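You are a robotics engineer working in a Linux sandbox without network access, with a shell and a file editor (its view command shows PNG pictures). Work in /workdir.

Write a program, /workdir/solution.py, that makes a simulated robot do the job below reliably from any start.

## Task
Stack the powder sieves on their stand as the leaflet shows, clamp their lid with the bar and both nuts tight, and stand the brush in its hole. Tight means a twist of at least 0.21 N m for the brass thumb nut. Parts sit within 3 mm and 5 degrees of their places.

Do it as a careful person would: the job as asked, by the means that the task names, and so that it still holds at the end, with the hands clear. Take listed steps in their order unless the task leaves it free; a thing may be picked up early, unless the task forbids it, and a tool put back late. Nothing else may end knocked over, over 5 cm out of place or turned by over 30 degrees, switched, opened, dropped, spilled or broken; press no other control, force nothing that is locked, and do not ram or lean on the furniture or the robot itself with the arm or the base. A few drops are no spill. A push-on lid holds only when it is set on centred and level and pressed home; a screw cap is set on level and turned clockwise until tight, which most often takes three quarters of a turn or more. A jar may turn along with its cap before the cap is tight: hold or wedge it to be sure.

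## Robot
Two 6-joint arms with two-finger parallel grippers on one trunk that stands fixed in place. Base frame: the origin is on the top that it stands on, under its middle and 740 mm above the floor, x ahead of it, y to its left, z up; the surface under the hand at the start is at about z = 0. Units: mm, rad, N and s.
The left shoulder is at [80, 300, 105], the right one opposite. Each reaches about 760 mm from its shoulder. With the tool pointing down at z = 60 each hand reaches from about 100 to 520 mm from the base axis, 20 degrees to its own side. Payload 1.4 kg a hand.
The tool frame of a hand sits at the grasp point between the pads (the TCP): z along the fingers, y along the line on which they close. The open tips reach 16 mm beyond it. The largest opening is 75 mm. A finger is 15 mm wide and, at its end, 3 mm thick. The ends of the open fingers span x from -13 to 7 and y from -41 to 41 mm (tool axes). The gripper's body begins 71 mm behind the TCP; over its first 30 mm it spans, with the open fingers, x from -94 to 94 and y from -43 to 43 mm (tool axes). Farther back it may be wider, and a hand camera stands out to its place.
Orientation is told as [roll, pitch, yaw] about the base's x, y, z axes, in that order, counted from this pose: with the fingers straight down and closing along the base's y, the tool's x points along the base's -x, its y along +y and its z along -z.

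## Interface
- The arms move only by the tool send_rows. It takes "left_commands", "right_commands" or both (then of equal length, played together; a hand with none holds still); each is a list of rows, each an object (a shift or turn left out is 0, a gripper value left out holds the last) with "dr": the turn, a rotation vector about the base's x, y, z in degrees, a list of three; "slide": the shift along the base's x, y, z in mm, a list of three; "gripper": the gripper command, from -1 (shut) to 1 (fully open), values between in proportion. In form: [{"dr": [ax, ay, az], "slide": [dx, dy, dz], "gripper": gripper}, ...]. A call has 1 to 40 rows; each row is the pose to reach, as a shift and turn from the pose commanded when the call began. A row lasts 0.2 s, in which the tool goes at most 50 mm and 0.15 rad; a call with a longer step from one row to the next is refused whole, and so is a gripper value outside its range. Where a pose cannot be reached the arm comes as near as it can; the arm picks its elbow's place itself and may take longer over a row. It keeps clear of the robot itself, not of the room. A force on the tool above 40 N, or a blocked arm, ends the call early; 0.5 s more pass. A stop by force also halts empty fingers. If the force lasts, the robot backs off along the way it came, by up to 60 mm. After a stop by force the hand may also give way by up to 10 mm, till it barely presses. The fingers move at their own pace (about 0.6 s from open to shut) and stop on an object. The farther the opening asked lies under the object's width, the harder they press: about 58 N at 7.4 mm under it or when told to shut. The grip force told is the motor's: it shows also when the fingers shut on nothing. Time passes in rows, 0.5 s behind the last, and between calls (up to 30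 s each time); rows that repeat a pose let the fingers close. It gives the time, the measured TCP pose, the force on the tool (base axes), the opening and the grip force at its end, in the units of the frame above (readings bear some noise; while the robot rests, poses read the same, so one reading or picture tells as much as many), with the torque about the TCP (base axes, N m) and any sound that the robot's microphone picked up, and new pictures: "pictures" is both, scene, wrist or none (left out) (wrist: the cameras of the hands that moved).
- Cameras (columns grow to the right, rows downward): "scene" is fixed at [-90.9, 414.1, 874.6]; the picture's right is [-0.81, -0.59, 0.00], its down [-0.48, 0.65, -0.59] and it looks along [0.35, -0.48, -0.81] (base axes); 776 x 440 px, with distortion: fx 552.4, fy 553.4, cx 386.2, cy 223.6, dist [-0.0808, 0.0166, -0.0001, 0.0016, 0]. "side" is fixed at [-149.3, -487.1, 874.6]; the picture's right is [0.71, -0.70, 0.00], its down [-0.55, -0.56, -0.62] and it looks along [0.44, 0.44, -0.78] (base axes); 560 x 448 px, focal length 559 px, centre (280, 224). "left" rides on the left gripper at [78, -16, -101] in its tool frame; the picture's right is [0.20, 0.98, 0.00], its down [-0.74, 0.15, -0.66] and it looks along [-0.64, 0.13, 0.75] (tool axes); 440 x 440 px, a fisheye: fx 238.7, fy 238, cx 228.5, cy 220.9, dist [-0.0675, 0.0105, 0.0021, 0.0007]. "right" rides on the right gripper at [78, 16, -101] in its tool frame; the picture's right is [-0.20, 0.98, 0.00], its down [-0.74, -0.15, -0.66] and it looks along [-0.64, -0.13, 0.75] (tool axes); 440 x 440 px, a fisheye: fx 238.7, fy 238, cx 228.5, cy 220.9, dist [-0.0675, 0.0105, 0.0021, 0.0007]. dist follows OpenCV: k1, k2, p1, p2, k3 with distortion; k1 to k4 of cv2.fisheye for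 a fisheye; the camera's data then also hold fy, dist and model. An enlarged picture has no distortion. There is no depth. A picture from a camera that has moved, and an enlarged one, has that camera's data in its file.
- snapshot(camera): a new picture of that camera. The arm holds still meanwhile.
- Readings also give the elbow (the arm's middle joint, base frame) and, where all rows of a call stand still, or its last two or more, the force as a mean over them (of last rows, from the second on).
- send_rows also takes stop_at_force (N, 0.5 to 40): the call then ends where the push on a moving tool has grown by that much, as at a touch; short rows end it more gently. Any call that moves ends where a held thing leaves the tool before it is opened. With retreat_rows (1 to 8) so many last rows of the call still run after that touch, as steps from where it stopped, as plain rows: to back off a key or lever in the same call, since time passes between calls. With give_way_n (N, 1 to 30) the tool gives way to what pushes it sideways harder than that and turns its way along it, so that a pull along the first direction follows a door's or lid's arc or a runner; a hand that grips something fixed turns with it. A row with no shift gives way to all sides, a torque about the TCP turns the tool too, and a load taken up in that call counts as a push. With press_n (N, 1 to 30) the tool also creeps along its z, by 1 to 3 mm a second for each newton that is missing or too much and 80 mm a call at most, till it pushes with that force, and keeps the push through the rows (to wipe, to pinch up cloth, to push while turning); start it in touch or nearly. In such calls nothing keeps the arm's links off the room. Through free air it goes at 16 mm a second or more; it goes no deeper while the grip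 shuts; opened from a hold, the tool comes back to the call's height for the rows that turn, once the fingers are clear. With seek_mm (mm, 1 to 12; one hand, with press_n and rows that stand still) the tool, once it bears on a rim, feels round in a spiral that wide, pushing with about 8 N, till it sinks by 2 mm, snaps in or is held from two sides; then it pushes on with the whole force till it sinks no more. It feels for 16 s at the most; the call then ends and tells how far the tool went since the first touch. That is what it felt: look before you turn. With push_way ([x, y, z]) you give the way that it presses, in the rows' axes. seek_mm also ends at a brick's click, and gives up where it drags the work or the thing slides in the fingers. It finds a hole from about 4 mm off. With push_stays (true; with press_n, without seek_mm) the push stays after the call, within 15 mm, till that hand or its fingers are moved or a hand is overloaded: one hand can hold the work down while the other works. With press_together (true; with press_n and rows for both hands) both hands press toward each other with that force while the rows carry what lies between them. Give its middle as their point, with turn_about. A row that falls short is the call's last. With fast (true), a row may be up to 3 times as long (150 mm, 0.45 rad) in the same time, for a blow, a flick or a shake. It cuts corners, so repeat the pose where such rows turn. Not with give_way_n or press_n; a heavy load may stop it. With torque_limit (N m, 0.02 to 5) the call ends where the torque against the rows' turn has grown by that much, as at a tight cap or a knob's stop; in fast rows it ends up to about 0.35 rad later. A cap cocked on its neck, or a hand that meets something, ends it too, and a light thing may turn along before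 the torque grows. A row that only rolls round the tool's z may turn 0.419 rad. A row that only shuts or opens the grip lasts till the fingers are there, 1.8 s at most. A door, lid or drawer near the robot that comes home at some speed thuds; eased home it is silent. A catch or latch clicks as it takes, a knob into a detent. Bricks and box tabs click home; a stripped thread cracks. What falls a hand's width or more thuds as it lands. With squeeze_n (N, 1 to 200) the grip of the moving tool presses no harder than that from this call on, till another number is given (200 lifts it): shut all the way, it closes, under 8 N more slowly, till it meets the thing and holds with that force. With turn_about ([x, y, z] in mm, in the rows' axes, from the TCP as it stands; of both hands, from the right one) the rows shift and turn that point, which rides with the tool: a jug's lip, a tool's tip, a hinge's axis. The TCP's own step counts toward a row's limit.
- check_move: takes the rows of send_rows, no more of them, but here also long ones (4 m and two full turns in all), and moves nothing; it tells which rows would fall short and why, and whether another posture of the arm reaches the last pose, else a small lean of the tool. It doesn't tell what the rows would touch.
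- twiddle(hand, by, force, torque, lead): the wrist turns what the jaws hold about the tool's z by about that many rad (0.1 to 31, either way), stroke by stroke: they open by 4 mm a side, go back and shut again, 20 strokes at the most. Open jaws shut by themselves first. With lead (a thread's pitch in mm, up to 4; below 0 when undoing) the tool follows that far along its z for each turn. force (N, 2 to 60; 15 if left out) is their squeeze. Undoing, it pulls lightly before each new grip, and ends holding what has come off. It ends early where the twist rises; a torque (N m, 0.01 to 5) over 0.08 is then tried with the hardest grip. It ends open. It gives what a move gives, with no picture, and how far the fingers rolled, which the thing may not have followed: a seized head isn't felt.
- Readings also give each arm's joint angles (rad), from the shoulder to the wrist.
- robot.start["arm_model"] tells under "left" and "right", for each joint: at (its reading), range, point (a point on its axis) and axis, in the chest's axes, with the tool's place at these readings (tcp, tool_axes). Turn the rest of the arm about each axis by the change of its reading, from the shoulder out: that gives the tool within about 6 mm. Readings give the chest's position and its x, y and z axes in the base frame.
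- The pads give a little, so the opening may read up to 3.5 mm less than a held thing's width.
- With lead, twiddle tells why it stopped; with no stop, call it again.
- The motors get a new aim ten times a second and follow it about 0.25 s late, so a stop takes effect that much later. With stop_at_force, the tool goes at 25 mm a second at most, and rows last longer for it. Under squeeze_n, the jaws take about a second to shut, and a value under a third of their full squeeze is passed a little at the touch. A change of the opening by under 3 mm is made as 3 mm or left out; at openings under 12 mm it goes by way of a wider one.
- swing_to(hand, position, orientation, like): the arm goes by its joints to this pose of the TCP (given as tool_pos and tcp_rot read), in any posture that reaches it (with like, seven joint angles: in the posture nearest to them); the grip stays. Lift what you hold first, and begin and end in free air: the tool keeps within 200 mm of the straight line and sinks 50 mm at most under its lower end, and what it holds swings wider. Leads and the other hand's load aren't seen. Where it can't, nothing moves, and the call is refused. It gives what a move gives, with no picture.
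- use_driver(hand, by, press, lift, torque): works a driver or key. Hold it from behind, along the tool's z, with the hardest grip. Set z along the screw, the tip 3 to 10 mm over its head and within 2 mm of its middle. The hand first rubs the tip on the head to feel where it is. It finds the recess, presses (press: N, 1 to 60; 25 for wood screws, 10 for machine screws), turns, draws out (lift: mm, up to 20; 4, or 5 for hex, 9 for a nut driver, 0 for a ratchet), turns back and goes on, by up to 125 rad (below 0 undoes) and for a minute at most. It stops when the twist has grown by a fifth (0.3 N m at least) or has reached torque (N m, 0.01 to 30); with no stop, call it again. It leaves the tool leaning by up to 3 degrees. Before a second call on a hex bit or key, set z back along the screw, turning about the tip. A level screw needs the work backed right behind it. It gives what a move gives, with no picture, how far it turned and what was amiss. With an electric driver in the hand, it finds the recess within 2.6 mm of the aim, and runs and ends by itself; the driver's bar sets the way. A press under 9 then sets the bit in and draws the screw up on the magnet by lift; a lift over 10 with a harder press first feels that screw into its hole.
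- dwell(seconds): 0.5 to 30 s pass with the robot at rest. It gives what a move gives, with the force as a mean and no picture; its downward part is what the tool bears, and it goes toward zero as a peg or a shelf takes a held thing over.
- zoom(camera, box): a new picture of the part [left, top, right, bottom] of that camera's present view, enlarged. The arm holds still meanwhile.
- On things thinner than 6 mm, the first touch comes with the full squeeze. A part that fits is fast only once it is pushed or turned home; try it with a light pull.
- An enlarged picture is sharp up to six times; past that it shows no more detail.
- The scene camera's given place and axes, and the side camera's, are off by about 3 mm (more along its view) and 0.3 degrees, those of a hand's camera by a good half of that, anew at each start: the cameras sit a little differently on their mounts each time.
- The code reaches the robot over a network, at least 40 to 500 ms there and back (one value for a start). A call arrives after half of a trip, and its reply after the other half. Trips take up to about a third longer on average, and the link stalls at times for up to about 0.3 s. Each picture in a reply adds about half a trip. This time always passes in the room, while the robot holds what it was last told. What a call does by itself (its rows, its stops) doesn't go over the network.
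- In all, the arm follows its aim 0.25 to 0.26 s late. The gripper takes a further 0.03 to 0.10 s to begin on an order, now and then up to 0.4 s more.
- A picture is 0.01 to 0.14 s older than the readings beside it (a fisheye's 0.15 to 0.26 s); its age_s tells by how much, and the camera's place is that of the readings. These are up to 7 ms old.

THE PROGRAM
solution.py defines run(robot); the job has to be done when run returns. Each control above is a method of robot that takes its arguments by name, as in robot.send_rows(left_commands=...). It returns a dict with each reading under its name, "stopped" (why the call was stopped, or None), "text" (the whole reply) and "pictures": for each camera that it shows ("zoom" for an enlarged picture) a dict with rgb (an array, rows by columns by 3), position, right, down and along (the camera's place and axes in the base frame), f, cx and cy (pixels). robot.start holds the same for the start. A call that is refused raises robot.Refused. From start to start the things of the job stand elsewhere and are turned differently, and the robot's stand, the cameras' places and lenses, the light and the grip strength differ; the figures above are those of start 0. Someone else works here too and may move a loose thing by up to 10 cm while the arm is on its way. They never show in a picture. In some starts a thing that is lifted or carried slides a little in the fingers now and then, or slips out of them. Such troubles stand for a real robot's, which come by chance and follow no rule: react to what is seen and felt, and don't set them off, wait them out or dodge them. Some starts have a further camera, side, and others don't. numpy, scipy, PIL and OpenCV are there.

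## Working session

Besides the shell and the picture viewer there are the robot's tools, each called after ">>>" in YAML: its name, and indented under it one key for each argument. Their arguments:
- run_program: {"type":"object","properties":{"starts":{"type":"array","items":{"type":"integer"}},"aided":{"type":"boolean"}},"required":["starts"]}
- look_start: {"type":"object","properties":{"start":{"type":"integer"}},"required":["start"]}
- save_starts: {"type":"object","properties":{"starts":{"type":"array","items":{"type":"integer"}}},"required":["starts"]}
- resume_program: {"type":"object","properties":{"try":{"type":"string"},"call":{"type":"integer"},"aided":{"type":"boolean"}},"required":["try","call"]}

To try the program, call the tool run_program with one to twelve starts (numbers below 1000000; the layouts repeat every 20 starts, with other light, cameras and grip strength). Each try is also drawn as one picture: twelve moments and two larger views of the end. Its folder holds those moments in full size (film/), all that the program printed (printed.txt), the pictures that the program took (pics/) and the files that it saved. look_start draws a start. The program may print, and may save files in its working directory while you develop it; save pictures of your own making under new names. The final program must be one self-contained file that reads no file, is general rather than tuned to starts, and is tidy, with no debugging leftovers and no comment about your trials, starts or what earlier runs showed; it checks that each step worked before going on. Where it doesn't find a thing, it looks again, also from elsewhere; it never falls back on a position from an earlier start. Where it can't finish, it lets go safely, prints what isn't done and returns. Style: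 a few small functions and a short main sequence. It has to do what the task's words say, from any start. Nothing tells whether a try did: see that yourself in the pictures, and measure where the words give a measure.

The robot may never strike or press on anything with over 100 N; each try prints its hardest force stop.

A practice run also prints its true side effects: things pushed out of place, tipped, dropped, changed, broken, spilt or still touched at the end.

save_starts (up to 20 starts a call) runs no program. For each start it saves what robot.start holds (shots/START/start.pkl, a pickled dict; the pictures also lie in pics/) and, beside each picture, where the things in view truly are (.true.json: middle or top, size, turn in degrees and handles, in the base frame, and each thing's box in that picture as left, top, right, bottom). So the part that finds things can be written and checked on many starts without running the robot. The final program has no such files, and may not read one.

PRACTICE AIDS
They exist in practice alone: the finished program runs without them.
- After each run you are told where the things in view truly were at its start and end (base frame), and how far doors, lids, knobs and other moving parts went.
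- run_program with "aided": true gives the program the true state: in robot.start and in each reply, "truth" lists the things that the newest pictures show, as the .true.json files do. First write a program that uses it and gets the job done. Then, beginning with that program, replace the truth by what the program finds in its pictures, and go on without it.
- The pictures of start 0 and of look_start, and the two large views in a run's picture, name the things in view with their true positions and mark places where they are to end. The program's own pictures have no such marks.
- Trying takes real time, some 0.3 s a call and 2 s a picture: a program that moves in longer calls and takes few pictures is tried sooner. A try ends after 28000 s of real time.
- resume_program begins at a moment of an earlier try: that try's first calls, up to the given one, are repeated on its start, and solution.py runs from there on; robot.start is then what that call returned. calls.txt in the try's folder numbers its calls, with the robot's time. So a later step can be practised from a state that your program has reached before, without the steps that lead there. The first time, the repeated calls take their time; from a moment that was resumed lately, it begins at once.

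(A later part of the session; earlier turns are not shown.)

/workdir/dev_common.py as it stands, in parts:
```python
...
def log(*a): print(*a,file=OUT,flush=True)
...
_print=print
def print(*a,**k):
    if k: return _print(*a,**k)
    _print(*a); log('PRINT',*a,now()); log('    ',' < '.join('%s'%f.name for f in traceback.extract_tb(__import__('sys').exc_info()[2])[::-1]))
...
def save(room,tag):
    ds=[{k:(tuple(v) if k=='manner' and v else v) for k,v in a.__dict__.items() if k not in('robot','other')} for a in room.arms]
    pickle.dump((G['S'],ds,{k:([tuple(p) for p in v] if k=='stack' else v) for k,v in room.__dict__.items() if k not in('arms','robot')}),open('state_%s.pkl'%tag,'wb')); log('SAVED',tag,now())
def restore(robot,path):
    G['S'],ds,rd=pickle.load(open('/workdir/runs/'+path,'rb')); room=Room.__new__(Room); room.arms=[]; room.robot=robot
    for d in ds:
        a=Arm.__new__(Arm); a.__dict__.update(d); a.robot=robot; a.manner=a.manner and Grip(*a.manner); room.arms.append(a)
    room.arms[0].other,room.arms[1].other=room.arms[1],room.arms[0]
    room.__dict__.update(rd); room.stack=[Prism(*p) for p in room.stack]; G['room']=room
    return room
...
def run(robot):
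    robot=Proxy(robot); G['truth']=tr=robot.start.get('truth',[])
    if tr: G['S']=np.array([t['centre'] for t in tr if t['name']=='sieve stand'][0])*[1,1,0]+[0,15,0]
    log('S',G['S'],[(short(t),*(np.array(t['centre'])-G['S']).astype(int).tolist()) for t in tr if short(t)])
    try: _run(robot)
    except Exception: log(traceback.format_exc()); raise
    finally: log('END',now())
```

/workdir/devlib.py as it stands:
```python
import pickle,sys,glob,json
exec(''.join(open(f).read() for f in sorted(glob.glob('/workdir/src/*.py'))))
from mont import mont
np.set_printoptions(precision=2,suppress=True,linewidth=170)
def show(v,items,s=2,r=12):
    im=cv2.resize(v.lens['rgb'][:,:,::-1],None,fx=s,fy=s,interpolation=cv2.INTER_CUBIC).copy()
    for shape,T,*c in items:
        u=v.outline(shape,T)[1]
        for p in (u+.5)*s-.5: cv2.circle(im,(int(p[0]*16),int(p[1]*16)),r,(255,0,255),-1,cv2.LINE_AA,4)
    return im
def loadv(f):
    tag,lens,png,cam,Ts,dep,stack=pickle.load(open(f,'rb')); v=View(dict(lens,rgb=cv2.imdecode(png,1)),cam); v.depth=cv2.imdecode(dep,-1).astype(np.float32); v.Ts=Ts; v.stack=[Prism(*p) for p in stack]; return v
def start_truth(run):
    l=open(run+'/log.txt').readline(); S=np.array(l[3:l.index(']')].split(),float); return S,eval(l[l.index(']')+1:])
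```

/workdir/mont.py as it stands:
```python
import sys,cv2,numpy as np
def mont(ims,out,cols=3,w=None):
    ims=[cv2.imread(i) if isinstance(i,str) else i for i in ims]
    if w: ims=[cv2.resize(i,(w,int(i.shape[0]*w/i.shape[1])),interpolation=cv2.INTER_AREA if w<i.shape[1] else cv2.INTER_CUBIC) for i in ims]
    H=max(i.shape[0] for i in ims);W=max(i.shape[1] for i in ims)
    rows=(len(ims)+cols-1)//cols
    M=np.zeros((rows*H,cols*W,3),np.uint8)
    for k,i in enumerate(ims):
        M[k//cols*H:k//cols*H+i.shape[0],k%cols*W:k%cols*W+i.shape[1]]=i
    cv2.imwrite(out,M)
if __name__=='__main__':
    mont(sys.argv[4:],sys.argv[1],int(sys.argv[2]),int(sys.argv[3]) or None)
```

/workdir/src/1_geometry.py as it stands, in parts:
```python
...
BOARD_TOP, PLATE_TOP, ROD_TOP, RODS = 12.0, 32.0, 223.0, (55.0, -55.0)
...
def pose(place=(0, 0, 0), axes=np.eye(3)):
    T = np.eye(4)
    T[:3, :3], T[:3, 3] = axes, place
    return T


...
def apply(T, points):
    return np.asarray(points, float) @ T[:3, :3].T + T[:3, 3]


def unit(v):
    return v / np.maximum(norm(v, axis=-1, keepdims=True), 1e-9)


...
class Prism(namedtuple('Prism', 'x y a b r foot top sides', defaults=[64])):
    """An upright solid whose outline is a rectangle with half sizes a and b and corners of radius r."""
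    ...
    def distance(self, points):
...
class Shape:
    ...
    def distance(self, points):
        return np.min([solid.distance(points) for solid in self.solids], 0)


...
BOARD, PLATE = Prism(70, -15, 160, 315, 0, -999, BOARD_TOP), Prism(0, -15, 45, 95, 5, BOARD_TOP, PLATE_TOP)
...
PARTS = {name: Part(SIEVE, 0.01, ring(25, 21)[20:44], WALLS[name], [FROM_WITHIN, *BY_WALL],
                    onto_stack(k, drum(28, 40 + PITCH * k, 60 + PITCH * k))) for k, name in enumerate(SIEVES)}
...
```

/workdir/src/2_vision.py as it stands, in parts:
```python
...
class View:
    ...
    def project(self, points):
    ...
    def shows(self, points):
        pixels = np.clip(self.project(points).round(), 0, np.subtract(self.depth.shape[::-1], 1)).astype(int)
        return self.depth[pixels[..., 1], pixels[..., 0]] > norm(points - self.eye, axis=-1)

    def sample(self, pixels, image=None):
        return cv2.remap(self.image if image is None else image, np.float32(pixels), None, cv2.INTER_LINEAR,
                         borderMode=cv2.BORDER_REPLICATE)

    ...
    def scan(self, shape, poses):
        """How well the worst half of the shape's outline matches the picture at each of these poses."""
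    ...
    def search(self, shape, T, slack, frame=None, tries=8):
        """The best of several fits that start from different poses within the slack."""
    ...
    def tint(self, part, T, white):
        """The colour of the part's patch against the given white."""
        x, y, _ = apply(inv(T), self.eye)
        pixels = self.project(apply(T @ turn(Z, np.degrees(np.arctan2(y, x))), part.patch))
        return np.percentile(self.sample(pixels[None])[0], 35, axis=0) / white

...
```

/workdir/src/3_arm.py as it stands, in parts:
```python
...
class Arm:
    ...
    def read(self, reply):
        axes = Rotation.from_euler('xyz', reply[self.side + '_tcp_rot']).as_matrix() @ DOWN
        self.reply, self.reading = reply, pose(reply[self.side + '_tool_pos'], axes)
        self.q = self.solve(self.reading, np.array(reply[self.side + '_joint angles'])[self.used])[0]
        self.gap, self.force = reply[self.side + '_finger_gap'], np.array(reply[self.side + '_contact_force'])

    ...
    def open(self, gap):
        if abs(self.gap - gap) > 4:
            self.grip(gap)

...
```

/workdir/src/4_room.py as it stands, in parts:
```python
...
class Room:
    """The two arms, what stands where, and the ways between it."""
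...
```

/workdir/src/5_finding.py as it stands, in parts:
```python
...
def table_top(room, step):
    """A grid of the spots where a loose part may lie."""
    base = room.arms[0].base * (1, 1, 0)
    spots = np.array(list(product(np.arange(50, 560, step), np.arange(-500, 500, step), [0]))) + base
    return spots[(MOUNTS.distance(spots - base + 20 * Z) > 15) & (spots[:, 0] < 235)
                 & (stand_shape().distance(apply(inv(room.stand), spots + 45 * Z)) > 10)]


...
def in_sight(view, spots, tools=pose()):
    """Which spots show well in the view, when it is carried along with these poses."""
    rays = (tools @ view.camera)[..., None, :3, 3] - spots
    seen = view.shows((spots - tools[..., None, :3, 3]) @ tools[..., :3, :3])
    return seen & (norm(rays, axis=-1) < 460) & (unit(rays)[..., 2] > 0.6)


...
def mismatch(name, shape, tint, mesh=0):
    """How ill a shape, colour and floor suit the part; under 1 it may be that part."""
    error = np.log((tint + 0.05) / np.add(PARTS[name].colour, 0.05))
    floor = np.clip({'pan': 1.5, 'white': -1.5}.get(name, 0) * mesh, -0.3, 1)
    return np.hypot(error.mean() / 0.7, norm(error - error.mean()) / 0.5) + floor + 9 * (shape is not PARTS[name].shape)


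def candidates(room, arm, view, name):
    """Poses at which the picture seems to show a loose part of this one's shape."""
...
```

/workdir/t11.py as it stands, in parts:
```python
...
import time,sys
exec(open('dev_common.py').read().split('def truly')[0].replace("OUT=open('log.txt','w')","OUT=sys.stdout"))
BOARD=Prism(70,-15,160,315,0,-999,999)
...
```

>>> run_program:
  starts: [0,4,6,7,12,19]
  aided: true

```text
start 0: the program crashed; ended at 198 s after 153 calls; force stops 0; side effects: none; picture: runs/029_start0/film.png
truly, at the start (base frame, mm): steel sieve pan middle [130.0, -150.0, 22.0], turned -162.0 degrees; white powder sieve middle [229.0, 100.0, 25.0], turned 172.0 degrees; blue powder sieve middle [278.0, -379.0, 25.0], turned 90.0 degrees; yellow powder sieve middle [287.0, 192.0, 25.0], turned -170.0 degrees; green powder sieve middle [339.0, -176.0, 25.0], turned -152.0 degrees; red powder sieve middle [100.0, 101.0, 13.0], turned -30.0 degrees; black powder sieve middle [374.0, -82.0, 25.0], turned -14.0 degrees; sieve lid middle [194.0, -250.0, 25.0], turned -158.0 degrees; clamp bar middle [370.0, 120.0, 28.0], turned -90.0 degrees; sieve brush middle [370.0, -358.0, 61.0], turned -90.0 degrees; brass thumb nut middle [311.0, 68.0, 20.0], turned -143.0 degrees; brass thumb nut middle [439.0, -150.0, 20.0], turned -116.0 degrees; cream work board middle [300.0, -90.0, 17.0], turned -90.0 degrees; sieve stand middle [230.0, -90.0, 117.0], turned -90.0 degrees; leaflet middle [575.0, -21.0, 133.0], turned -91.0 degrees; folded grey t-shirt middle [347.0, 683.0, 31.0], turned 1.0 degrees
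truly, at the end (base frame, mm): steel sieve pan middle [229.0, -75.0, 47.0], turned -29.0 degrees; white powder sieve middle [229.0, 100.0, 25.0], turned 172.0 degrees; blue powder sieve middle [278.0, -379.0, 25.0], turned 90.0 degrees; yellow powder sieve middle [287.0, 192.0, 25.0], turned -170.0 degrees; green powder sieve middle [339.0, -176.0, 25.0], turned -152.0 degrees; red powder sieve middle [100.0, 101.0, 13.0], turned -30.0 degrees; black powder sieve middle [374.0, -82.0, 25.0], turned -14.0 degrees; sieve lid middle [194.0, -250.0, 25.0], turned -158.0 degrees; clamp bar middle [370.0, 120.0, 28.0], turned -90.0 degrees; sieve brush middle [370.0, -358.0, 61.0], turned -90.0 degrees; brass thumb nut middle [311.0, 68.0, 20.0], turned -143.0 degrees; brass thumb nut middle [439.0, -150.0, 20.0], turned -116.0 degrees; sieve stand middle [230.0, -90.0, 117.0], turned -90.0 degrees; cream work board middle [300.0, -90.0, 17.0], turned -90.0 degrees; folded grey t-shirt middle [347.0, 683.0, 31.0], turned 1.0 degrees; divider middle [265.0, -700.0, 34.0], turned 0.0 degrees
Traceback (most recent call last):
  File "solution.py", line 1346, in run
    try: _run(robot)
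         ~~~~^^^^^^^
  File "solution.py", line 1236, in run
    persist(room, *steps[0])
    ~~~~~~~^^^^^^^^^^^^^^^^^
  File "solution.py", line 1330, in persist
    G['room']=room; save(room,name.replace(' ','_')); _persist(room,step,name); log('DONE',name,now())
                    ~~~~^^^^^^^^^^^^^^^^^^^^^^^^^^^^
  File "solution.py", line 1333, in save
    pickle.dump((G['S'],ds,{k:([tuple(p) for p in v] if k=='stack' else v) for k,v in room.__dict__.items() if k not in('arms','robot')}),open('state_%s.pkl'%tag,'wb')); log('SAVED',tag,now())
    ~~~~~~~~~~~^^^^^^^^^^^^^^^^^^^^^^^^^^^^^^^^^^^^^^^^^^^^^^^^^^^^^^^^^^^^^^^^^^^^^^^^^^^^^^^^^^^^^^^^^^^^^^^^^^^^^^^^^^^^^^^^^^^^^^^^^^^^^^^^^^^^^^^^^^^^^^^^^^^^^^^^^
_pickle.PicklingError: Can't pickle <class '<run_path>.Shape'>: import of module '<run_path>' failed

start 4: the program crashed; ended at 269 s after 193 calls; force stops 0; side effects: none; picture: runs/029_start4/film.png
truly, at the start (base frame, mm): steel sieve pan middle [180.0, -223.0, 22.0], turned 68.0 degrees; white powder sieve middle [167.0, 292.0, 19.0], turned -178.0 degrees; blue powder sieve middle [333.0, -320.0, 20.0], turned 114.0 degrees; yellow powder sieve middle [346.0, 286.0, 25.0], turned 39.0 degrees; green powder sieve middle [353.0, -196.0, 25.0], turned -113.0 degrees; red powder sieve middle [160.0, -22.0, 13.0], turned 31.0 degrees; black powder sieve middle [340.0, 180.0, 25.0], turned -90.0 degrees; sieve lid middle [188.0, -317.0, 21.0], turned 161.0 degrees; clamp bar middle [420.0, 220.0, 28.0], turned -90.0 degrees; sieve brush middle [417.0, -260.0, 61.0], turned -94.0 degrees; brass thumb nut middle [466.0, 1.0, 20.0], turned -47.0 degrees; brass thumb nut middle [436.0, 111.0, 20.0], turned -154.0 degrees; cream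 work board middle [350.0, 10.0, 17.0], turned -90.0 degrees; sieve stand middle [280.0, 10.0, 117.0], turned -90.0 degrees; divider middle [315.0, -600.0, 34.0], turned 0.0 degrees; slotted block middle [315.0, -600.0, 10.0], turned 0.0 degrees
truly, at the end (base frame, mm): steel sieve pan middle [280.0, 24.0, 47.0], turned -85.0 degrees; white powder sieve middle [167.0, 292.0, 19.0], turned -178.0 degrees; blue powder sieve middle [333.0, -320.0, 20.0], turned 114.0 degrees; yellow powder sieve middle [346.0, 286.0, 25.0], turned 39.0 degrees; green powder sieve middle [353.0, -196.0, 25.0], turned -113.0 degrees; red powder sieve middle [160.0, -22.0, 13.0], turned 31.0 degrees; black powder sieve middle [340.0, 180.0, 25.0], turned -90.0 degrees; sieve lid middle [188.0, -318.0, 21.0], turned 161.0 degrees; clamp bar middle [420.0, 220.0, 28.0], turned -90.0 degrees; sieve brush middle [417.0, -260.0, 61.0], turned -94.0 degrees; brass thumb nut middle [466.0, 1.0, 20.0], turned -47.0 degrees; brass thumb nut middle [436.0, 111.0, 20.0], turned -154.0 degrees; divider middle [315.0, -600.0, 34.0], turned 0.0 degrees; slotted block middle [315.0, -600.0, 10.0], turned 0.0 degrees; sieve stand middle [280.0, 10.0, 117.0], turned -90.0 degrees
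Traceback (most recent call last):
  File "solution.py", line 1346, in run
    try: _run(robot)
         ~~~~^^^^^^^
  File "solution.py", line 1236, in run
    persist(room, *steps[0])
    ~~~~~~~^^^^^^^^^^^^^^^^^
  File "solution.py", line 1330, in persist
    G['room']=room; save(room,name.replace(' ','_')); _persist(room,step,name); log('DONE',name,now())
                    ~~~~^^^^^^^^^^^^^^^^^^^^^^^^^^^^
  File "solution.py", line 1333, in save
    pickle.dump((G['S'],ds,{k:([tuple(p) for p in v] if k=='stack' else v) for k,v in room.__dict__.items() if k not in('arms','robot')}),open('state_%s.pkl'%tag,'wb')); log('SAVED',tag,now())
    ~~~~~~~~~~~^^^^^^^^^^^^^^^^^^^^^^^^^^^^^^^^^^^^^^^^^^^^^^^^^^^^^^^^^^^^^^^^^^^^^^^^^^^^^^^^^^^^^^^^^^^^^^^^^^^^^^^^^^^^^^^^^^^^^^^^^^^^^^^^^^^^^^^^^^^^^^^^^^^^^^^^^
_pickle.PicklingError: Can't pickle <class '<run_path>.Shape'>: import of module '<run_path>' failed

start 6: the program crashed; ended at 257 s after 190 calls; force stops 0; side effects: none; picture: runs/029_start6/film.png
truly, at the start (base frame, mm): steel sieve pan middle [120.0, -136.0, 19.0], turned 88.0 degrees; white powder sieve middle [121.0, 108.0, 19.0], turned -101.0 degrees; blue powder sieve middle [377.0, -216.0, 21.0], turned -9.0 degrees; yellow powder sieve middle [299.0, 422.0, 25.0], turned -135.0 degrees; green powder sieve middle [412.0, 126.0, 25.0], turned 125.0 degrees; red powder sieve middle [160.0, 383.0, 25.0], turned 47.0 degrees; black powder sieve middle [284.0, 259.0, 25.0], turned -69.0 degrees; sieve lid middle [151.0, -33.0, 25.0], turned -20.0 degrees; clamp bar middle [370.0, 320.0, 28.0], turned -90.0 degrees; sieve brush middle [370.0, -158.0, 61.0], turned -90.0 degrees; brass thumb nut middle [342.0, 80.0, 20.0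], turned 92.0 degrees; brass thumb nut middle [382.0, 13.0, 20.0], turned -172.0 degrees; cream work board middle [300.0, 110.0, 17.0], turned -90.0 degrees; leaflet middle [572.0, 110.0, 133.0], turned -90.0 degrees; divider middle [265.0, -500.0, 34.0], turned 0.0 degrees; sieve stand middle [230.0, 110.0, 117.0], turned -90.0 degrees
truly, at the end (base frame, mm): steel sieve pan middle [230.0, 125.0, 47.0], turned -81.0 degrees; white powder sieve middle [121.0, 108.0, 19.0], turned -101.0 degrees; blue powder sieve middle [377.0, -216.0, 21.0], turned -9.0 degrees; yellow powder sieve middle [299.0, 422.0, 25.0], turned -135.0 degrees; green powder sieve middle [412.0, 126.0, 25.0], turned 125.0 degrees; red powder sieve middle [160.0, 383.0, 25.0], turned 47.0 degrees; black powder sieve middle [284.0, 259.0, 25.0], turned -69.0 degrees; sieve lid middle [151.0, -33.0, 25.0], turned -20.0 degrees; clamp bar middle [370.0, 320.0, 28.0], turned -90.0 degrees; sieve brush middle [370.0, -158.0, 61.0], turned -90.0 degrees; brass thumb nut middle [342.0, 80.0, 20.0], turned 92.0 degrees; brass thumb nut middle [382.0, 13.0, 20.0], turned -172.0 degrees; divider middle [265.0, -500.0, 34.0], turned 0.0 degrees; slotted block middle [265.0, -500.0, 10.0], turned 0.0 degrees; sieve stand middle [230.0, 110.0, 117.0], turned -90.0 degrees; cream work board middle [300.0, 110.0, 17.0], turned -90.0 degrees
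Traceback (most recent call last):
  File "solution.py", line 1346, in run
    try: _run(robot)
         ~~~~^^^^^^^
  File "solution.py", line 1236, in run
    persist(room, *steps[0])
    ~~~~~~~^^^^^^^^^^^^^^^^^
  File "solution.py", line 1330, in persist
    G['room']=room; save(room,name.replace(' ','_')); _persist(room,step,name); log('DONE',name,now())
                    ~~~~^^^^^^^^^^^^^^^^^^^^^^^^^^^^
  File "solution.py", line 1333, in save
    pickle.dump((G['S'],ds,{k:([tuple(p) for p in v] if k=='stack' else v) for k,v in room.__dict__.items() if k not in('arms','robot')}),open('state_%s.pkl'%tag,'wb')); log('SAVED',tag,now())
    ~~~~~~~~~~~^^^^^^^^^^^^^^^^^^^^^^^^^^^^^^^^^^^^^^^^^^^^^^^^^^^^^^^^^^^^^^^^^^^^^^^^^^^^^^^^^^^^^^^^^^^^^^^^^^^^^^^^^^^^^^^^^^^^^^^^^^^^^^^^^^^^^^^^^^^^^^^^^^^^^^^^^
_pickle.PicklingError: Can't pickle <class '<run_path>.Shape'>: import of module '<run_path>' failed

start 7: the program crashed; ended at 181 s after 123 calls; force stops 0; side effects: none; picture: runs/029_start7/film.png
truly, at the start (base frame, mm): steel sieve pan middle [294.0, -338.0, 25.0], turned 0.0 degrees; white powder sieve middle [154.0, 149.0, 13.0], turned -31.0 degrees; blue powder sieve middle [440.0, -421.0, 20.0], turned 112.0 degrees; yellow powder sieve middle [336.0, 210.0, 25.0], turned 139.0 degrees; green powder sieve middle [340.0, -260.0, 25.0], turned -90.0 degrees; red powder sieve middle [244.0, 109.0, 25.0], turned 15.0 degrees; black powder sieve middle [426.0, -7.0, 25.0], turned -33.0 degrees; sieve lid middle [163.0, -299.0, 16.0], turned -50.0 degrees; clamp bar middle [420.0, 120.0, 28.0], turned -90.0 degrees; sieve brush middle [420.0, -358.0, 61.0], turned -90.0 degrees; brass thumb nut middle [468.0, -119.0, 20.0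], turned -83.0 degrees; brass thumb nut middle [362.0, -178.0, 20.0], turned -109.0 degrees; cream work board middle [350.0, -90.0, 17.0], turned -90.0 degrees; sieve stand middle [280.0, -90.0, 117.0], turned -90.0 degrees; leaflet middle [634.0, -93.0, 133.0], turned -90.0 degrees; folded grey t-shirt middle [397.0, 683.0, 31.0], turned 1.0 degrees
truly, at the end (base frame, mm): steel sieve pan middle [280.0, -76.0, 47.0], turned -45.0 degrees; white powder sieve middle [154.0, 149.0, 13.0], turned -31.0 degrees; blue powder sieve middle [440.0, -421.0, 20.0], turned 112.0 degrees; yellow powder sieve middle [336.0, 210.0, 25.0], turned 139.0 degrees; green powder sieve middle [340.0, -260.0, 25.0], turned -90.0 degrees; red powder sieve middle [244.0, 109.0, 25.0], turned 15.0 degrees; black powder sieve middle [426.0, -7.0, 25.0], turned -33.0 degrees; sieve lid middle [163.0, -299.0, 16.0], turned -50.0 degrees; clamp bar middle [420.0, 120.0, 28.0], turned -90.0 degrees; sieve brush middle [420.0, -358.0, 61.0], turned -90.0 degrees; brass thumb nut middle [468.0, -119.0, 20.0], turned -83.0 degrees; brass thumb nut middle [362.0, -178.0, 20.0], turned -109.0 degrees; sieve stand middle [280.0, -90.0, 117.0], turned -90.0 degrees; folded grey t-shirt middle [397.0, 683.0, 31.0], turned 1.0 degrees; divider middle [315.0, -700.0, 34.0], turned 0.0 degrees; cream work board middle [350.0, -90.0, 17.0], turned -90.0 degrees
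Traceback (most recent call last):
  File "solution.py", line 1346, in run
    try: _run(robot)
         ~~~~^^^^^^^
  File "solution.py", line 1236, in run
    persist(room, *steps[0])
    ~~~~~~~^^^^^^^^^^^^^^^^^
  File "solution.py", line 1330, in persist
    G['room']=room; save(room,name.replace(' ','_')); _persist(room,step,name); log('DONE',name,now())
                    ~~~~^^^^^^^^^^^^^^^^^^^^^^^^^^^^
  File "solution.py", line 1333, in save
    pickle.dump((G['S'],ds,{k:([tuple(p) for p in v] if k=='stack' else v) for k,v in room.__dict__.items() if k not in('arms','robot')}),open('state_%s.pkl'%tag,'wb')); log('SAVED',tag,now())
    ~~~~~~~~~~~^^^^^^^^^^^^^^^^^^^^^^^^^^^^^^^^^^^^^^^^^^^^^^^^^^^^^^^^^^^^^^^^^^^^^^^^^^^^^^^^^^^^^^^^^^^^^^^^^^^^^^^^^^^^^^^^^^^^^^^^^^^^^^^^^^^^^^^^^^^^^^^^^^^^^^^^^
_pickle.PicklingError: Can't pickle <class '<run_path>.Shape'>: import of module '<run_path>' failed

start 12: the program crashed; ended at 238 s after 207 calls; force stops 0; side effects: none; picture: runs/029_start12/film.png
truly, at the start (base frame, mm): steel sieve pan middle [159.0, -170.0, 13.0], turned 7.0 degrees; white powder sieve middle [280.0, 324.0, 25.0], turned 44.0 degrees; blue powder sieve middle [474.0, -122.0, 25.0], turned -180.0 degrees; yellow powder sieve middle [356.0, 432.0, 23.0], turned 18.0 degrees; green powder sieve middle [359.0, -63.0, 25.0], turned -90.0 degrees; red powder sieve middle [161.0, 304.0, 13.0], turned -173.0 degrees; black powder sieve middle [379.0, 81.0, 25.0], turned -40.0 degrees; sieve lid middle [301.0, -150.0, 25.0], turned 130.0 degrees; clamp bar middle [420.0, 320.0, 28.0], turned -90.0 degrees; sieve brush middle [420.0, -158.0, 61.0], turned -90.0 degrees; brass thumb nut middle [458.0, 19.0, 20.0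], turned 127.0 degrees; brass thumb nut middle [437.0, -55.0, 20.0], turned 172.0 degrees; cream work board middle [350.0, 110.0, 17.0], turned -90.0 degrees; sieve stand middle [280.0, 110.0, 117.0], turned -90.0 degrees; divider middle [315.0, -500.0, 34.0], turned 0.0 degrees; slotted block middle [315.0, -500.0, 10.0], turned 0.0 degrees
truly, at the end (base frame, mm): steel sieve pan middle [279.0, 125.0, 47.0], turned -8.0 degrees; white powder sieve middle [280.0, 324.0, 25.0], turned 44.0 degrees; blue powder sieve middle [474.0, -122.0, 25.0], turned 180.0 degrees; yellow powder sieve middle [356.0, 432.0, 23.0], turned 18.0 degrees; green powder sieve middle [359.0, -63.0, 25.0], turned -90.0 degrees; red powder sieve middle [161.0, 304.0, 13.0], turned -173.0 degrees; black powder sieve middle [379.0, 81.0, 25.0], turned -40.0 degrees; sieve lid middle [301.0, -150.0, 25.0], turned 130.0 degrees; clamp bar middle [420.0, 320.0, 28.0], turned -90.0 degrees; sieve brush middle [420.0, -158.0, 61.0], turned -90.0 degrees; brass thumb nut middle [458.0, 19.0, 20.0], turned 127.0 degrees; brass thumb nut middle [437.0, -55.0, 20.0], turned 172.0 degrees; divider middle [315.0, -500.0, 34.0], turned 0.0 degrees; slotted block middle [315.0, -500.0, 10.0], turned 0.0 degrees; sieve stand middle [280.0, 110.0, 117.0], turned -90.0 degrees; cream work board middle [350.0, 110.0, 17.0], turned -90.0 degrees
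Traceback (most recent call last):
  File "solution.py", line 1346, in run
    try: _run(robot)
         ~~~~^^^^^^^
  File "solution.py", line 1236, in run
    persist(room, *steps[0])
    ~~~~~~~^^^^^^^^^^^^^^^^^
  File "solution.py", line 1330, in persist
    G['room']=room; save(room,name.replace(' ','_')); _persist(room,step,name); log('DONE',name,now())
                    ~~~~^^^^^^^^^^^^^^^^^^^^^^^^^^^^
  File "solution.py", line 1333, in save
    pickle.dump((G['S'],ds,{k:([tuple(p) for p in v] if k=='stack' else v) for k,v in room.__dict__.items() if k not in('arms','robot')}),open('state_%s.pkl'%tag,'wb')); log('SAVED',tag,now())
    ~~~~~~~~~~~^^^^^^^^^^^^^^^^^^^^^^^^^^^^^^^^^^^^^^^^^^^^^^^^^^^^^^^^^^^^^^^^^^^^^^^^^^^^^^^^^^^^^^^^^^^^^^^^^^^^^^^^^^^^^^^^^^^^^^^^^^^^^^^^^^^^^^^^^^^^^^^^^^^^^^^^^
_pickle.PicklingError: Can't pickle <class '<run_path>.Shape'>: import of module '<run_path>' failed

start 19: the program crashed; ended at 214 s after 152 calls; force stops 0; side effects: none; picture: runs/029_start19/film.png
truly, at the start (base frame, mm): steel sieve pan middle [161.0, -111.0, 13.0], turned -71.0 degrees; white powder sieve middle [209.0, 161.0, 25.0], turned -47.0 degrees; blue powder sieve middle [352.0, -265.0, 25.0], turned 88.0 degrees; yellow powder sieve middle [504.0, 270.0, 25.0], turned 162.0 degrees; green powder sieve middle [384.0, 18.0, 25.0], turned -32.0 degrees; red powder sieve middle [181.0, 272.0, 22.0], turned -162.0 degrees; black powder sieve middle [347.0, 234.0, 25.0], turned -10.0 degrees; sieve lid middle [239.0, -280.0, 25.0], turned 28.0 degrees; clamp bar middle [420.0, 220.0, 28.0], turned -90.0 degrees; sieve brush middle [420.0, -258.0, 61.0], turned -90.0 degrees; brass thumb nut middle [473.0, 139.0,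 20.0], turned -89.0 degrees; brass thumb nut middle [416.0, -62.0, 20.0], turned -85.0 degrees; cream work board middle [350.0, 10.0, 17.0], turned -90.0 degrees; sieve stand middle [280.0, 10.0, 117.0], turned -90.0 degrees; divider middle [315.0, -600.0, 34.0], turned 0.0 degrees; slotted block middle [315.0, -600.0, 10.0], turned 0.0 degrees
truly, at the end (base frame, mm): steel sieve pan middle [280.0, 25.0, 47.0], turned -56.0 degrees; white powder sieve middle [209.0, 161.0, 25.0], turned -47.0 degrees; blue powder sieve middle [352.0, -265.0, 25.0], turned 88.0 degrees; yellow powder sieve middle [504.0, 270.0, 25.0], turned 162.0 degrees; green powder sieve middle [384.0, 18.0, 25.0], turned -32.0 degrees; red powder sieve middle [181.0, 272.0, 22.0], turned -162.0 degrees; black powder sieve middle [347.0, 234.0, 25.0], turned -10.0 degrees; sieve lid middle [239.0, -280.0, 25.0], turned 28.0 degrees; clamp bar middle [420.0, 220.0, 28.0], turned -90.0 degrees; sieve brush middle [420.0, -258.0, 61.0], turned -90.0 degrees; brass thumb nut middle [473.0, 139.0, 20.0], turned -89.0 degrees; brass thumb nut middle [416.0, -62.0, 20.0], turned -85.0 degrees; divider middle [315.0, -600.0, 34.0], turned 0.0 degrees; slotted block middle [315.0, -600.0, 10.0], turned 0.0 degrees; sieve stand middle [280.0, 10.0, 117.0], turned -90.0 degrees
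Traceback (most recent call last):
  File "solution.py", line 1346, in run
    try: _run(robot)
         ~~~~^^^^^^^
  File "solution.py", line 1236, in run
    persist(room, *steps[0])
    ~~~~~~~^^^^^^^^^^^^^^^^^
  File "solution.py", line 1330, in persist
    G['room']=room; save(room,name.replace(' ','_')); _persist(room,step,name); log('DONE',name,now())
                    ~~~~^^^^^^^^^^^^^^^^^^^^^^^^^^^^
  File "solution.py", line 1333, in save
    pickle.dump((G['S'],ds,{k:([tuple(p) for p in v] if k=='stack' else v) for k,v in room.__dict__.items() if k not in('arms','robot')}),open('state_%s.pkl'%tag,'wb')); log('SAVED',tag,now())
    ~~~~~~~~~~~^^^^^^^^^^^^^^^^^^^^^^^^^^^^^^^^^^^^^^^^^^^^^^^^^^^^^^^^^^^^^^^^^^^^^^^^^^^^^^^^^^^^^^^^^^^^^^^^^^^^^^^^^^^^^^^^^^^^^^^^^^^^^^^^^^^^^^^^^^^^^^^^^^^^^^^^^
_pickle.PicklingError: Can't pickle <class '<run_path>.Shape'>: import of module '<run_path>' failed
```

```bash
cd /workdir && python3 - <<'E'
def sub(f,a,b,n=1):
    s=open(f).read(); assert s.count(a)>=1,(f,a); open(f,'w').write(s.replace(a,b) if n==0 else s.replace(a,b,n))
d='dev_common.py'
sub(d,"([tuple(p) for p in v] if k=='stack' else v)","([tuple(p) for p in v] if k=='stack' else {n:l[1:] for n,l in v.items()} if k=='looks' else v)")
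sub(d,"room.stack=[Prism(*p) for p in room.stack];","room.stack=[Prism(*p) for p in room.stack]; room.looks={n:(PARTS[n].shape,*l) for n,l in room.looks.items()};")
sub(d,"G['room']=room; save(room,name.replace(' ','_')); _persist","G['room']=room\n    try: save(room,name.replace(' ','_'))\n    except Exception: log(traceback.format_exc())\n    _persist")
sub(d,"log(traceback.format_exc()); raise\n    finally: log('END'","log(traceback.format_exc()); _print('CRASH',traceback.format_exc()[-200:])\n    finally: log('END'")
E
for s in 0 4 6 7 12 19; do grep -E "^(DONE|END|PRINT| plan|  learn|  tight|  stand)" runs/029_start$s/log.txt | cut -c1-130; echo "views $(grep -c '^ view' runs/029_start$s/log.txt)";  grep -E "^  lost" runs/029_start$s/log.txt | tail -n +3 | cut -c8- | tr -d "'" | uniq -c | tr '\n' ' '; echo; done
```

```text
  learn left [35.9 96.5  6.8] off [ 0.4 -1.1 -0.2 -1.7  0.6 -2. ] [-8.4 -3.7 -0.8]
  learn left [-5.2 -4.9 -1.1] off [-0.6  0.3 -0.5 -2.6  0.3 -2.7] [-17.9  -3.1  -0.4]
  learn left [ 2.7 -1.1  1.5] off [-0.3  0.3 -0.7 -2.5  0.2 -2.6] [-16.5  -2.5  -0.4]
  learn left [ 2.1 -2.3  3.9] off [-0.  -0.2  0.4 -3.1  0.2 -2.4] [-15.2  -1.8   2.5]
  learn right [37.8 97.  -6.6] off [-0.6  0.9  0.4  1.3  0.3  0.9] [-0.7  0.1  0.4]
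  learn right [ 2.9 -3.8 -1.6] off [-0.4 -0.2  0.9  1.8  0.5  1.2] [ 4.6  1.7 -0.1]
  learn right [ 2.5 -0.4  1.1] off [-0.5 -0.   0.8  1.8  0.2  1.1] [ 5.   1.  -0.2]
  learn right [-9.7 15.4  5.1] off [-0.6 -1.1  1.2  2.1  0.3  0.8] [ 7.   4.9 -0.3]
  learn right [ 1.2 -0.3 -4.9] off [-0.4 -0.7  1.1  1.9  0.5  1. ] [ 6.5  3.7 -0.5]
  learn left [ 1.7 -0.2 -1.9] off [-0.2 -0.3  0.5 -3.1  0.2 -2.6] [-14.7  -2.7   2.6]
 plan pan [-94.9 -74.9   9.6] t26 route ('left', (0, 0, 26), 35, -132, 2, 19, (0, 3, 11)) [t102 c83 cpu23 22:27]
  learn left [-1.1  0.5 -7.4] off [-0.3 -0.   0.4 -3.1  0.2 -2.7] [-15.9  -2.5   2.3]
  learn right [ 3.  -3.9 -2.1] off [-0.4 -0.4  0.8  2.   0.5  1.1] [ 6.2  2.3 -1.1]
DONE pan [t198 c153 cpu32 22:29]
END [t198 c153 cpu32 22:29]
views 15
      1 [pan, blue, green, lid, left nut]       1 [blue]       1 [] 
  learn left [-10.5   6.1  -7.1] off [-0.3  0.9  0.5  1.3  1.2 -0.3] [-0.2  0.9  0.4]
  learn left [ 4.6  2.9 -1.5] off [-0.8 -0.2  1.   2.   1.  -0.6] [ 5.8 -2.9  0.2]
  learn left [ 2.9 -3.3 -3.6] off [-0.1 -0.2  0.9  2.1  1.1 -0.1] [ 8.1 -2.1 -0.8]
  learn left [ 3.3 -0.9  4.7] off [-0.  -0.9  2.2  1.3  1.  -0.2] [ 9.2 -1.9  2.6]
  learn right [-12.8  -5.9  -7.4] off [-0.6  1.   0.4  1.7  0.6  0.8] [-0.7 -1.5  0.6]
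  learn right [ 3.7 -4.9 -1.9] off [-0.8 -0.2  0.9  2.5  0.4  0.6] [5.8 1.2 0. ]
  learn right [ 2.4  3.4 -1.7] off [-0.7 -0.4  0.9  2.7  0.2  0.7] [ 7.9  1.8 -0.9]
  learn right [2.6 2.1 1.7] off [-0.4 -0.7  1.4  2.3  0.3  0.9] [8.9 1.2 0.6]
  learn right [ 3.5  1.5 -2.1] off [-0.4 -0.4  0.7  2.7  0.4  1. ] [ 9.3  1.7 -1.3]
 plan pan [ -96.7 -248.8    8.5] t26 route None [t116 c83 cpu28 22:28]
 plan pan [ -96.7 -248.8    8.5] t26 relay ('right', (0, 26, 26), -30, 0, 2, 27, None) [t116 c84 cpu30 22:28]
 plan pan [ 129.2 -106.9   12. ] t0 route ('right', (0, 0, 26), 35, 44, 2, 17, (0, 3, 11)) [t143 c104 cpu31 22:28]
 plan pan [ 128.7 -106.2   12.6] t0 route ('right', (0, 0, 26), 35, 74, 2, 17, (0, 3, 11)) [t163 c115 cpu33 22:28]
  learn left [ 2.6 -1.2 -2.4] off [ 0.1 -0.6  1.7  1.6  1.1 -0. ] [ 9.6 -1.8  1.2]
  learn right [-1.3  0.5 -4.4] off [-0.5 -0.1  0.6  2.7  0.3  0.8] [ 8.2  1.7 -1.6]
DONE pan [t269 c193 cpu41 22:30]
END [t269 c193 cpu41 22:30]
views 16
      2 [blue, yellow, lid, brush]       2 [yellow]       1 [] 
  learn left [ 39.4 -99.2  -6. ] off [ 1.5  0.6  0.6  0.5  0.8 -2.6] [ 0.2  1.7 -0.1]
  learn left [ 1.8  2.8 -3.6] off [-0.4 -0.2  1.1  1.2 -0.2 -4.1] [ 2.2 -4.  -0.4]
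  learn left [ 2.1 -0.2  2.7] off [-0.8 -0.3  0.9  1.2 -0.6 -4.5] [ 2.8 -4.6 -0.4]
  learn left [ 2.  -1.7  3.2] off [-0.4 -0.7  1.9  0.6 -0.6 -4.3] [ 3.7 -3.6  2.1]
  learn right [ 36.2 -97.3   7.4] off [ 0.9 -1.1 -0.3 -1.8  1.  -3.3] [-8.4  3.  -0.7]
  learn right [-5.9  5.5 -0.6] off [-0.3  0.5 -0.8 -2.7  0.4 -4.3] [-19.2   2.2  -0.3]
  learn right [4.8 1.5 1.7] off [ 0.1  0.6 -1.  -2.6  0.4 -4.2] [-17.4   1.3  -0.5]
  learn right [2.2 0.6 4.1] off [ 0.2  0.   0.1 -3.2  0.4 -4.2] [-16.4   1.1   2.6]
  learn right [1.1 1.9 0.4] off [ 0.3  0.2 -0.4 -3.   0.5 -4.1] [-16.2   1.4   1.8]
  learn right [ 2.4 -0.5  0.1] off [ 0.2  0.3 -0.6 -2.7  0.6 -4. ] [-15.6   1.5   1.3]
  learn left [3.6 1.5 2.3] off [-0.6 -0.5  1.2  1.  -0.8 -4.4] [ 4.4 -3.7  0.8]
  learn right [ 1.2  3.9 -6.4] off [ 0.2  0.1 -0.3 -2.9  0.4 -4.1] [-14.8   1.9   1.2]
  learn left [ 1.9  0.2 -1.2] off [-0.7 -0.5  1.2  1.  -0.9 -4.4] [ 4.8 -3.6  0.3]
 plan pan [-106.3 -261.6    7.9] t18 route ('right', (0, 0, 26), 35, 163, 2, 22, (0, 3, 11)) [t154 c121 cpu31 22:28]
  learn left [ 2.5  1.7 -1.7] off [-0.6 -0.4  1.   1.1 -0.9 -4.3] [ 4.9 -3.2 -0.5]
  learn right [-0.4 -1.6 -6.7] off [ 0.1  0.4 -0.5 -2.8  0.3 -4.2] [-15.8   1.7   0.6]
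DONE pan [t256 c190 cpu39 22:30]
END [t256 c190 cpu39 22:30]
views 24
      2 [white, yellow, black, lid]       1 [yellow, black, lid]       3 [yellow, lid]       2 [yellow]       1 [] 
  learn left [-12.1 103.4  -7. ] off [-1.9  1.   0.3  1.9  0.8  2.2] [-1.2 -5.2  0.8]
  learn left [ 1.6  2.1 -1.5] off [-1.1  0.3  0.8  1.9  1.6  2.9] [ 2.  -5.   0.2]
  learn left [ 4.2 -2.1  0.4] off [-1.   0.4  0.5  2.1  1.3  3.1] [ 4.1 -4.5 -0.1]
  learn left [ 1.  -3.1  0.8] off [-0.5  0.2  0.8  2.   1.4  3.7] [ 5.2 -3.2  0.5]
  learn right [-15.6 104.1   3.9] off [ 0.6 -0.6  0.1 -1.2 -1.7  0.5] [-4.1 -3.4 -0.7]
  learn right [-3.2  2.4 -2.4] off [-1.6  0.2 -0.1 -1.3 -3.  -1.4] [-11.1  -0.2  -0.4]
  learn right [2.2 0.5 0.9] off [-1.7  0.2 -0.2 -1.3 -3.3 -1.6] [-10.3  -0.3  -0.6]
  learn right [-2.9  9.1  8.9] off [-1.7 -1.2  1.4 -1.8 -3.2 -1.7] [-7.6  2.6  2.6]
  learn left [3.3 0.6 0.8] off [-0.5  0.4  0.4  2.3  1.5  3.7] [ 6.  -3.5 -0.3]
 plan pan [   7.3 -259.2   10.4] t0 route ('right', (0, 0, 26), 35, 44, 2, 15, (0, 3, 11)) [t90 c62 cpu18 22:27]
  learn left [ 1.   1.8 -1.5] off [-0.4  0.4  0.3  2.3  1.7  3.8] [ 6.2 -3.2 -0.3]
  learn right [-1.2 -0.1 -4.4] off [-1.6 -1.2  1.6 -2.1 -3.1 -1.7] [-8.6  2.1  2.6]
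DONE pan [t181 c123 cpu28 22:29]
END [t181 c123 cpu28 22:29]
views 12
      1 [] 
  learn left [ -8.9 -96.2  -8.3] off [-0.3  1.1  0.4  1.8  1.7 -0.5] [ 1.9 -3.2  0.6]
  learn left [ 0.9  2.8 -3.1] off [-0.3  0.4  1.   2.   1.7 -0.7] [ 4.5 -4.4  0. ]
  learn left [ 2.1 -2.2  2.9] off [-0.5  0.2  0.8  2.3  1.2 -0.9] [ 6.4 -5.3  0.2]
  learn left [ 1.9 -3.8  5.4] off [-0.2 -0.6  2.3  1.5  1.2 -0.6] [ 8.3 -4.7  3.6]
  learn right [ -12.7 -103.    -2.4] off [-0.1  0.3  0.1  0.5  1.6 -1.3] [-4.6  2.3  0.2]
  learn right [ 1.1 -0.9 -1. ] off [-0.3 -0.1  0.3  0.6  1.8 -1.4] [-3.7  4.2 -0. ]
  learn right [3.5 1.2 0.5] off [-0.3  0.   0.1  0.7  1.4 -1.4] [-2.2  3.7 -0.4]
  learn right [3.2 1.4 0.3] off [ 0.2 -0.   0.5  0.4  1.5 -0.9] [-1.4  1.9  0.8]
  learn left [7.9 3.7 3.2] off [-0.3  0.   0.5  2.5  1.  -0.6] [ 9.5 -4.3 -0.3]
  learn left [ 0.4  1.8 -4.3] off [-0.2 -0.3  1.   2.3  1.2 -0.5] [10.1 -4.   0.3]
  learn right [2.2 0.7 0. ] off [ 0.2  0.   0.2  0.6  1.7 -0.9] [-1.   2.4  0.3]
  learn right [ 3.6 -0.3  0.6] off [ 0.2  0.2 -0.3  0.9  1.7 -0.8] [-0.4  2.3 -0.9]
  learn left [ 2.4 -0.2 -0.5] off [-0.2 -0.3  1.   2.3  1.1 -0.5] [10.6 -3.9 -0.1]
  learn left [ 1.7  1.2 -0.6] off [-0.1 -0.3  0.9  2.4  1.2 -0.4] [10.9 -3.7 -0.3]
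 plan pan [-122.5 -295.4    1.2] t0 route ('right', (0, 0, 26), 35, 14, 2, 18, (0, 3, 11)) [t147 c134 cpu31 22:28]
  learn left [2.7 2.3 0. ] off [-0.2 -0.2  0.5  2.7  1.2 -0.4] [11.2 -3.7 -1.6]
  learn right [-1.  -1.3 -6.2] off [ 0.2  0.4 -0.4  0.9  1.7 -1. ] [-1.3  2.1 -0.9]
DONE pan [t238 c207 cpu38 22:29]
END [t238 c207 cpu38 22:29]
views 28
      3 [pan, yellow]       8 [yellow]       1 [] 
  learn left [-19.9  -7.7  10.9] off [-1.2 -1.1 -0.8 -1.3 -2.2  3.7] [-9.  -3.2 -0.3]
  learn left [-8.8 -7.9 -1.3] off [-1.6  0.8 -1.1 -3.2 -2.5  3.9] [-22.6   1.5   0. ]
  learn left [ 1.6 -1.   2.1] off [-1.6  0.7 -1.2 -3.2 -2.6  3.6] [-21.8   1.1   0. ]
  learn left [ 3.6 -0.8  5.2] off [-1.4 -0.   0.5 -4.2 -2.5  3.7] [-20.6   1.5   4.5]
  learn right [-13.7   1.    4.8] off [ 0.3 -0.6 -0.4 -0.7  1.  -1.7] [-6.5  3.1 -0.2]
  learn right [-3.2  3.3 -0.9] off [-0.5  0.2 -0.6 -1.3  0.4 -2.2] [-12.1   2.5   0. ]
  learn right [ 2.7  0.6 -0.9] off [-0.4  0.2 -0.6 -1.4  0.2 -2.4] [-11.5   2.1  -0.7]
  learn right [1.8 5.3 4.5] off [ 0.1 -0.5  0.6 -2.   0.5 -2.1] [-9.6  1.9  2.2]
  learn left [ 3.5  0.3 -1. ] off [-1.5  0.1  0.1 -3.9 -2.5  3.8] [-19.7   1.    3.5]
 plan pan [-123.4 -136.    -2.6] t5 route ('right', (0, 0, 26), 35, -14, 2, 14, (0, 3, 11)) [t120 c87 cpu28 22:28]
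  learn left [ 2.8  2.4 -0.5] off [-1.4  0.2 -0.3 -3.6 -2.4  3.8] [-19.3   1.5   2.4]
  learn right [-0.9  0.9 -3.9] off [-0.1 -0.2  0.4 -2.   0.3 -2.3] [-10.6   2.    1.6]
DONE pan [t214 c152 cpu37 22:29]
END [t214 c152 cpu37 22:29]
views 16
      1 [pan, yellow, black, lid]       3 [yellow, black]       1 [] 
```

```bash
cd /workdir && cat > t28.py <<'E'
from devlib import *
class A: pass
def mk(run):
    S,tr=start_truth(run); room=Room.__new__(Room); a=A(); a.base=-S; room.arms=[a]; room.stand=pose(); a.white=np.array([205,190,165]); room.loose=list(PARTS); room.stack=[]; return room,a,tr
def white(room,a,v):
    board = table_top(room, 15) + BOARD_TOP * Z
    board = board[(BOARD.distance(board - 99 * Z) < -15) & v.shows(board)]
    if len(board) > 40: a.white = np.percentile(v.sample(v.project(board)[None])[0], 60, axis=0)
if __name__=='__main__':
  name=sys.argv[1]; part=PARTS[name]
  for run in sys.argv[2:]:
    room,a,tr=mk(run); c=np.array([t[1:] for t in tr if t[0]==name][0],float)
    for f in sorted(glob.glob(run+'/o*wide.pkl'))[8:]:
        v=loadv(f); white(room,a,v)
        if not v.shows(c[None])[0]: continue
        got=[T for T in candidates(room,a,v,name) if norm(apply(T,(0,0,13))-c)<20]
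        T,sh=v.search(part.shape,pose(c-13*Z),(5,5,5,.1,.1,.01)); ti=v.tint(part,T,a.white)
        print(f[5:27],'sight' if in_sight(v,c[None])[0] else '-    ','vis%.1f'%v.shows(apply(T,part.shape.points)).mean(),'d%.0f el%.2f'%(norm(c-v.eye),unit(v.eye-c)[2]),'GOT' if got else '   ','sc%.2f sh%.2f'%(v.scan(part.shape,T[None])[0],sh),ti,'mm%.2f'%mismatch(name,part.shape,ti))
E
OMP_NUM_THREADS=1 python3 t28.py yellow runs/029_start{12,6,19} & OMP_NUM_THREADS=1 python3 t28.py lid runs/029_start6 > /tmp/a.txt; wait; cat /tmp/a.txt
```

```text
029_start12/o016_rwide -     vis1.0 d608 el0.48     sc0.59 sh0.58 [0.87 0.73 0.2 ] mm2.02
029_start12/o036_lwide sight vis1.0 d340 el0.74     sc0.52 sh0.41 [0.69 0.54 0.06] mm0.79
029_start12/o037_rwide -     vis1.0 d603 el0.55     sc0.21 sh0.41 [0.91 0.77 0.3 ] mm2.52
029_start12/o039_rwide -     vis1.0 d601 el0.55     sc0.22 sh0.37 [0.9  0.77 0.29] mm2.48
029_start12/o042_lwide sight vis1.0 d352 el0.77     sc0.61 sh0.49 [0.65 0.51 0.04] mm0.62
029_start12/o047_lwide sight vis0.6 d413 el0.70     sc0.36 sh0.45 [0.67 0.52 0.07] mm1.04
029_start12/o049_lwide sight vis0.6 d412 el0.70     sc0.12 sh0.56 [0.66 0.52 0.06] mm0.83
029_start12/o054_lwide sight vis1.0 d356 el0.82 GOT sc0.62 sh0.48 [0.59 0.45 0.02] mm0.28
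029_start6/o027_lwide. sight vis1.0 d350 el0.95 GOT sc0.89 sh0.79 [0.63 0.51 0.08] mm1.21
029_start6/o031_rwide. -     vis0.6 d735 el0.39     sc-0.06 sh0.39 [0.4  0.41 0.35] mm3.54
029_start6/o034_rwide. -     vis1.0 d570 el0.48     sc0.30 sh0.55 [0.51 0.38 0.02] mm0.55
029_start6/o036_rwide. -     vis1.0 d569 el0.48     sc0.25 sh0.54 [0.52 0.38 0.03] mm0.75
029_start6/o040_lwide. sight vis1.0 d307 el0.97     sc0.91 sh0.74 [0.76 0.62 0.13] mm1.61
029_start6/o044_lwide. sight vis0.7 d389 el0.78     sc0.59 sh0.73 [0.43 0.34 0.07] mm1.60
029_start6/o048_lwide. sight vis0.4 d402 el0.76     sc-0.03 sh0.70 [0.23 0.23 0.25] mm3.80
029_start6/o050_lwide. sight vis0.4 d402 el0.76     sc-0.03 sh0.71 [0.22 0.23 0.24] mm3.80
029_start6/o056_lwide. sight vis1.0 d387 el0.81 GOT sc0.83 sh0.72 [0.42 0.31 0.01] mm0.56
029_start6/o058_lwide. sight vis1.0 d386 el0.81 GOT sc0.82 sh0.71 [0.43 0.31 0.01] mm0.57
029_start19/o035_lwide sight vis0.8 d428 el0.69     sc0.50 sh0.67 [0.47 0.4  0.03] mm0.72
029_start19/o042_lwide sight vis0.5 d327 el0.77     sc0.10 sh0.68 [0.62 0.48 0.02] mm0.12
029_start19/o044_lwide sight vis1.0 d312 el0.85 GOT sc0.89 sh0.67 [0.58 0.43 0.01] mm0.05
029_start6/o016_rwide. sight vis1.0 d318 el0.97 GOT sc0.79 sh0.88 [0.48 0.5  0.55] mm0.65
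029_start6/o018_rwide. sight vis1.0 d318 el0.97 GOT sc0.78 sh0.88 [0.48 0.5  0.56] mm0.65
029_start6/o034_rwide. sight vis1.0 d277 el0.98 GOT sc0.81 sh0.88 [0.49 0.51 0.57] mm0.68
029_start6/o036_rwide. sight vis1.0 d278 el0.98 GOT sc0.80 sh0.88 [0.49 0.51 0.57] mm0.68
029_start6/o048_lwide. sight vis1.0 d376 el0.81 GOT sc0.55 sh0.74 [0.33 0.35 0.38] mm0.17
029_start6/o050_lwide. sight vis1.0 d379 el0.81 GOT sc0.52 sh0.75 [0.33 0.35 0.38] mm0.17
029_start6/o053_rwide. -     vis1.0 d525 el0.62     sc0.38 sh0.61 [1.43 1.44 1.47] mm2.05
029_start6/o055_rwide. -     vis1.0 d519 el0.62     sc0.36 sh0.61 [1.46 1.49 1.54] mm2.10
```

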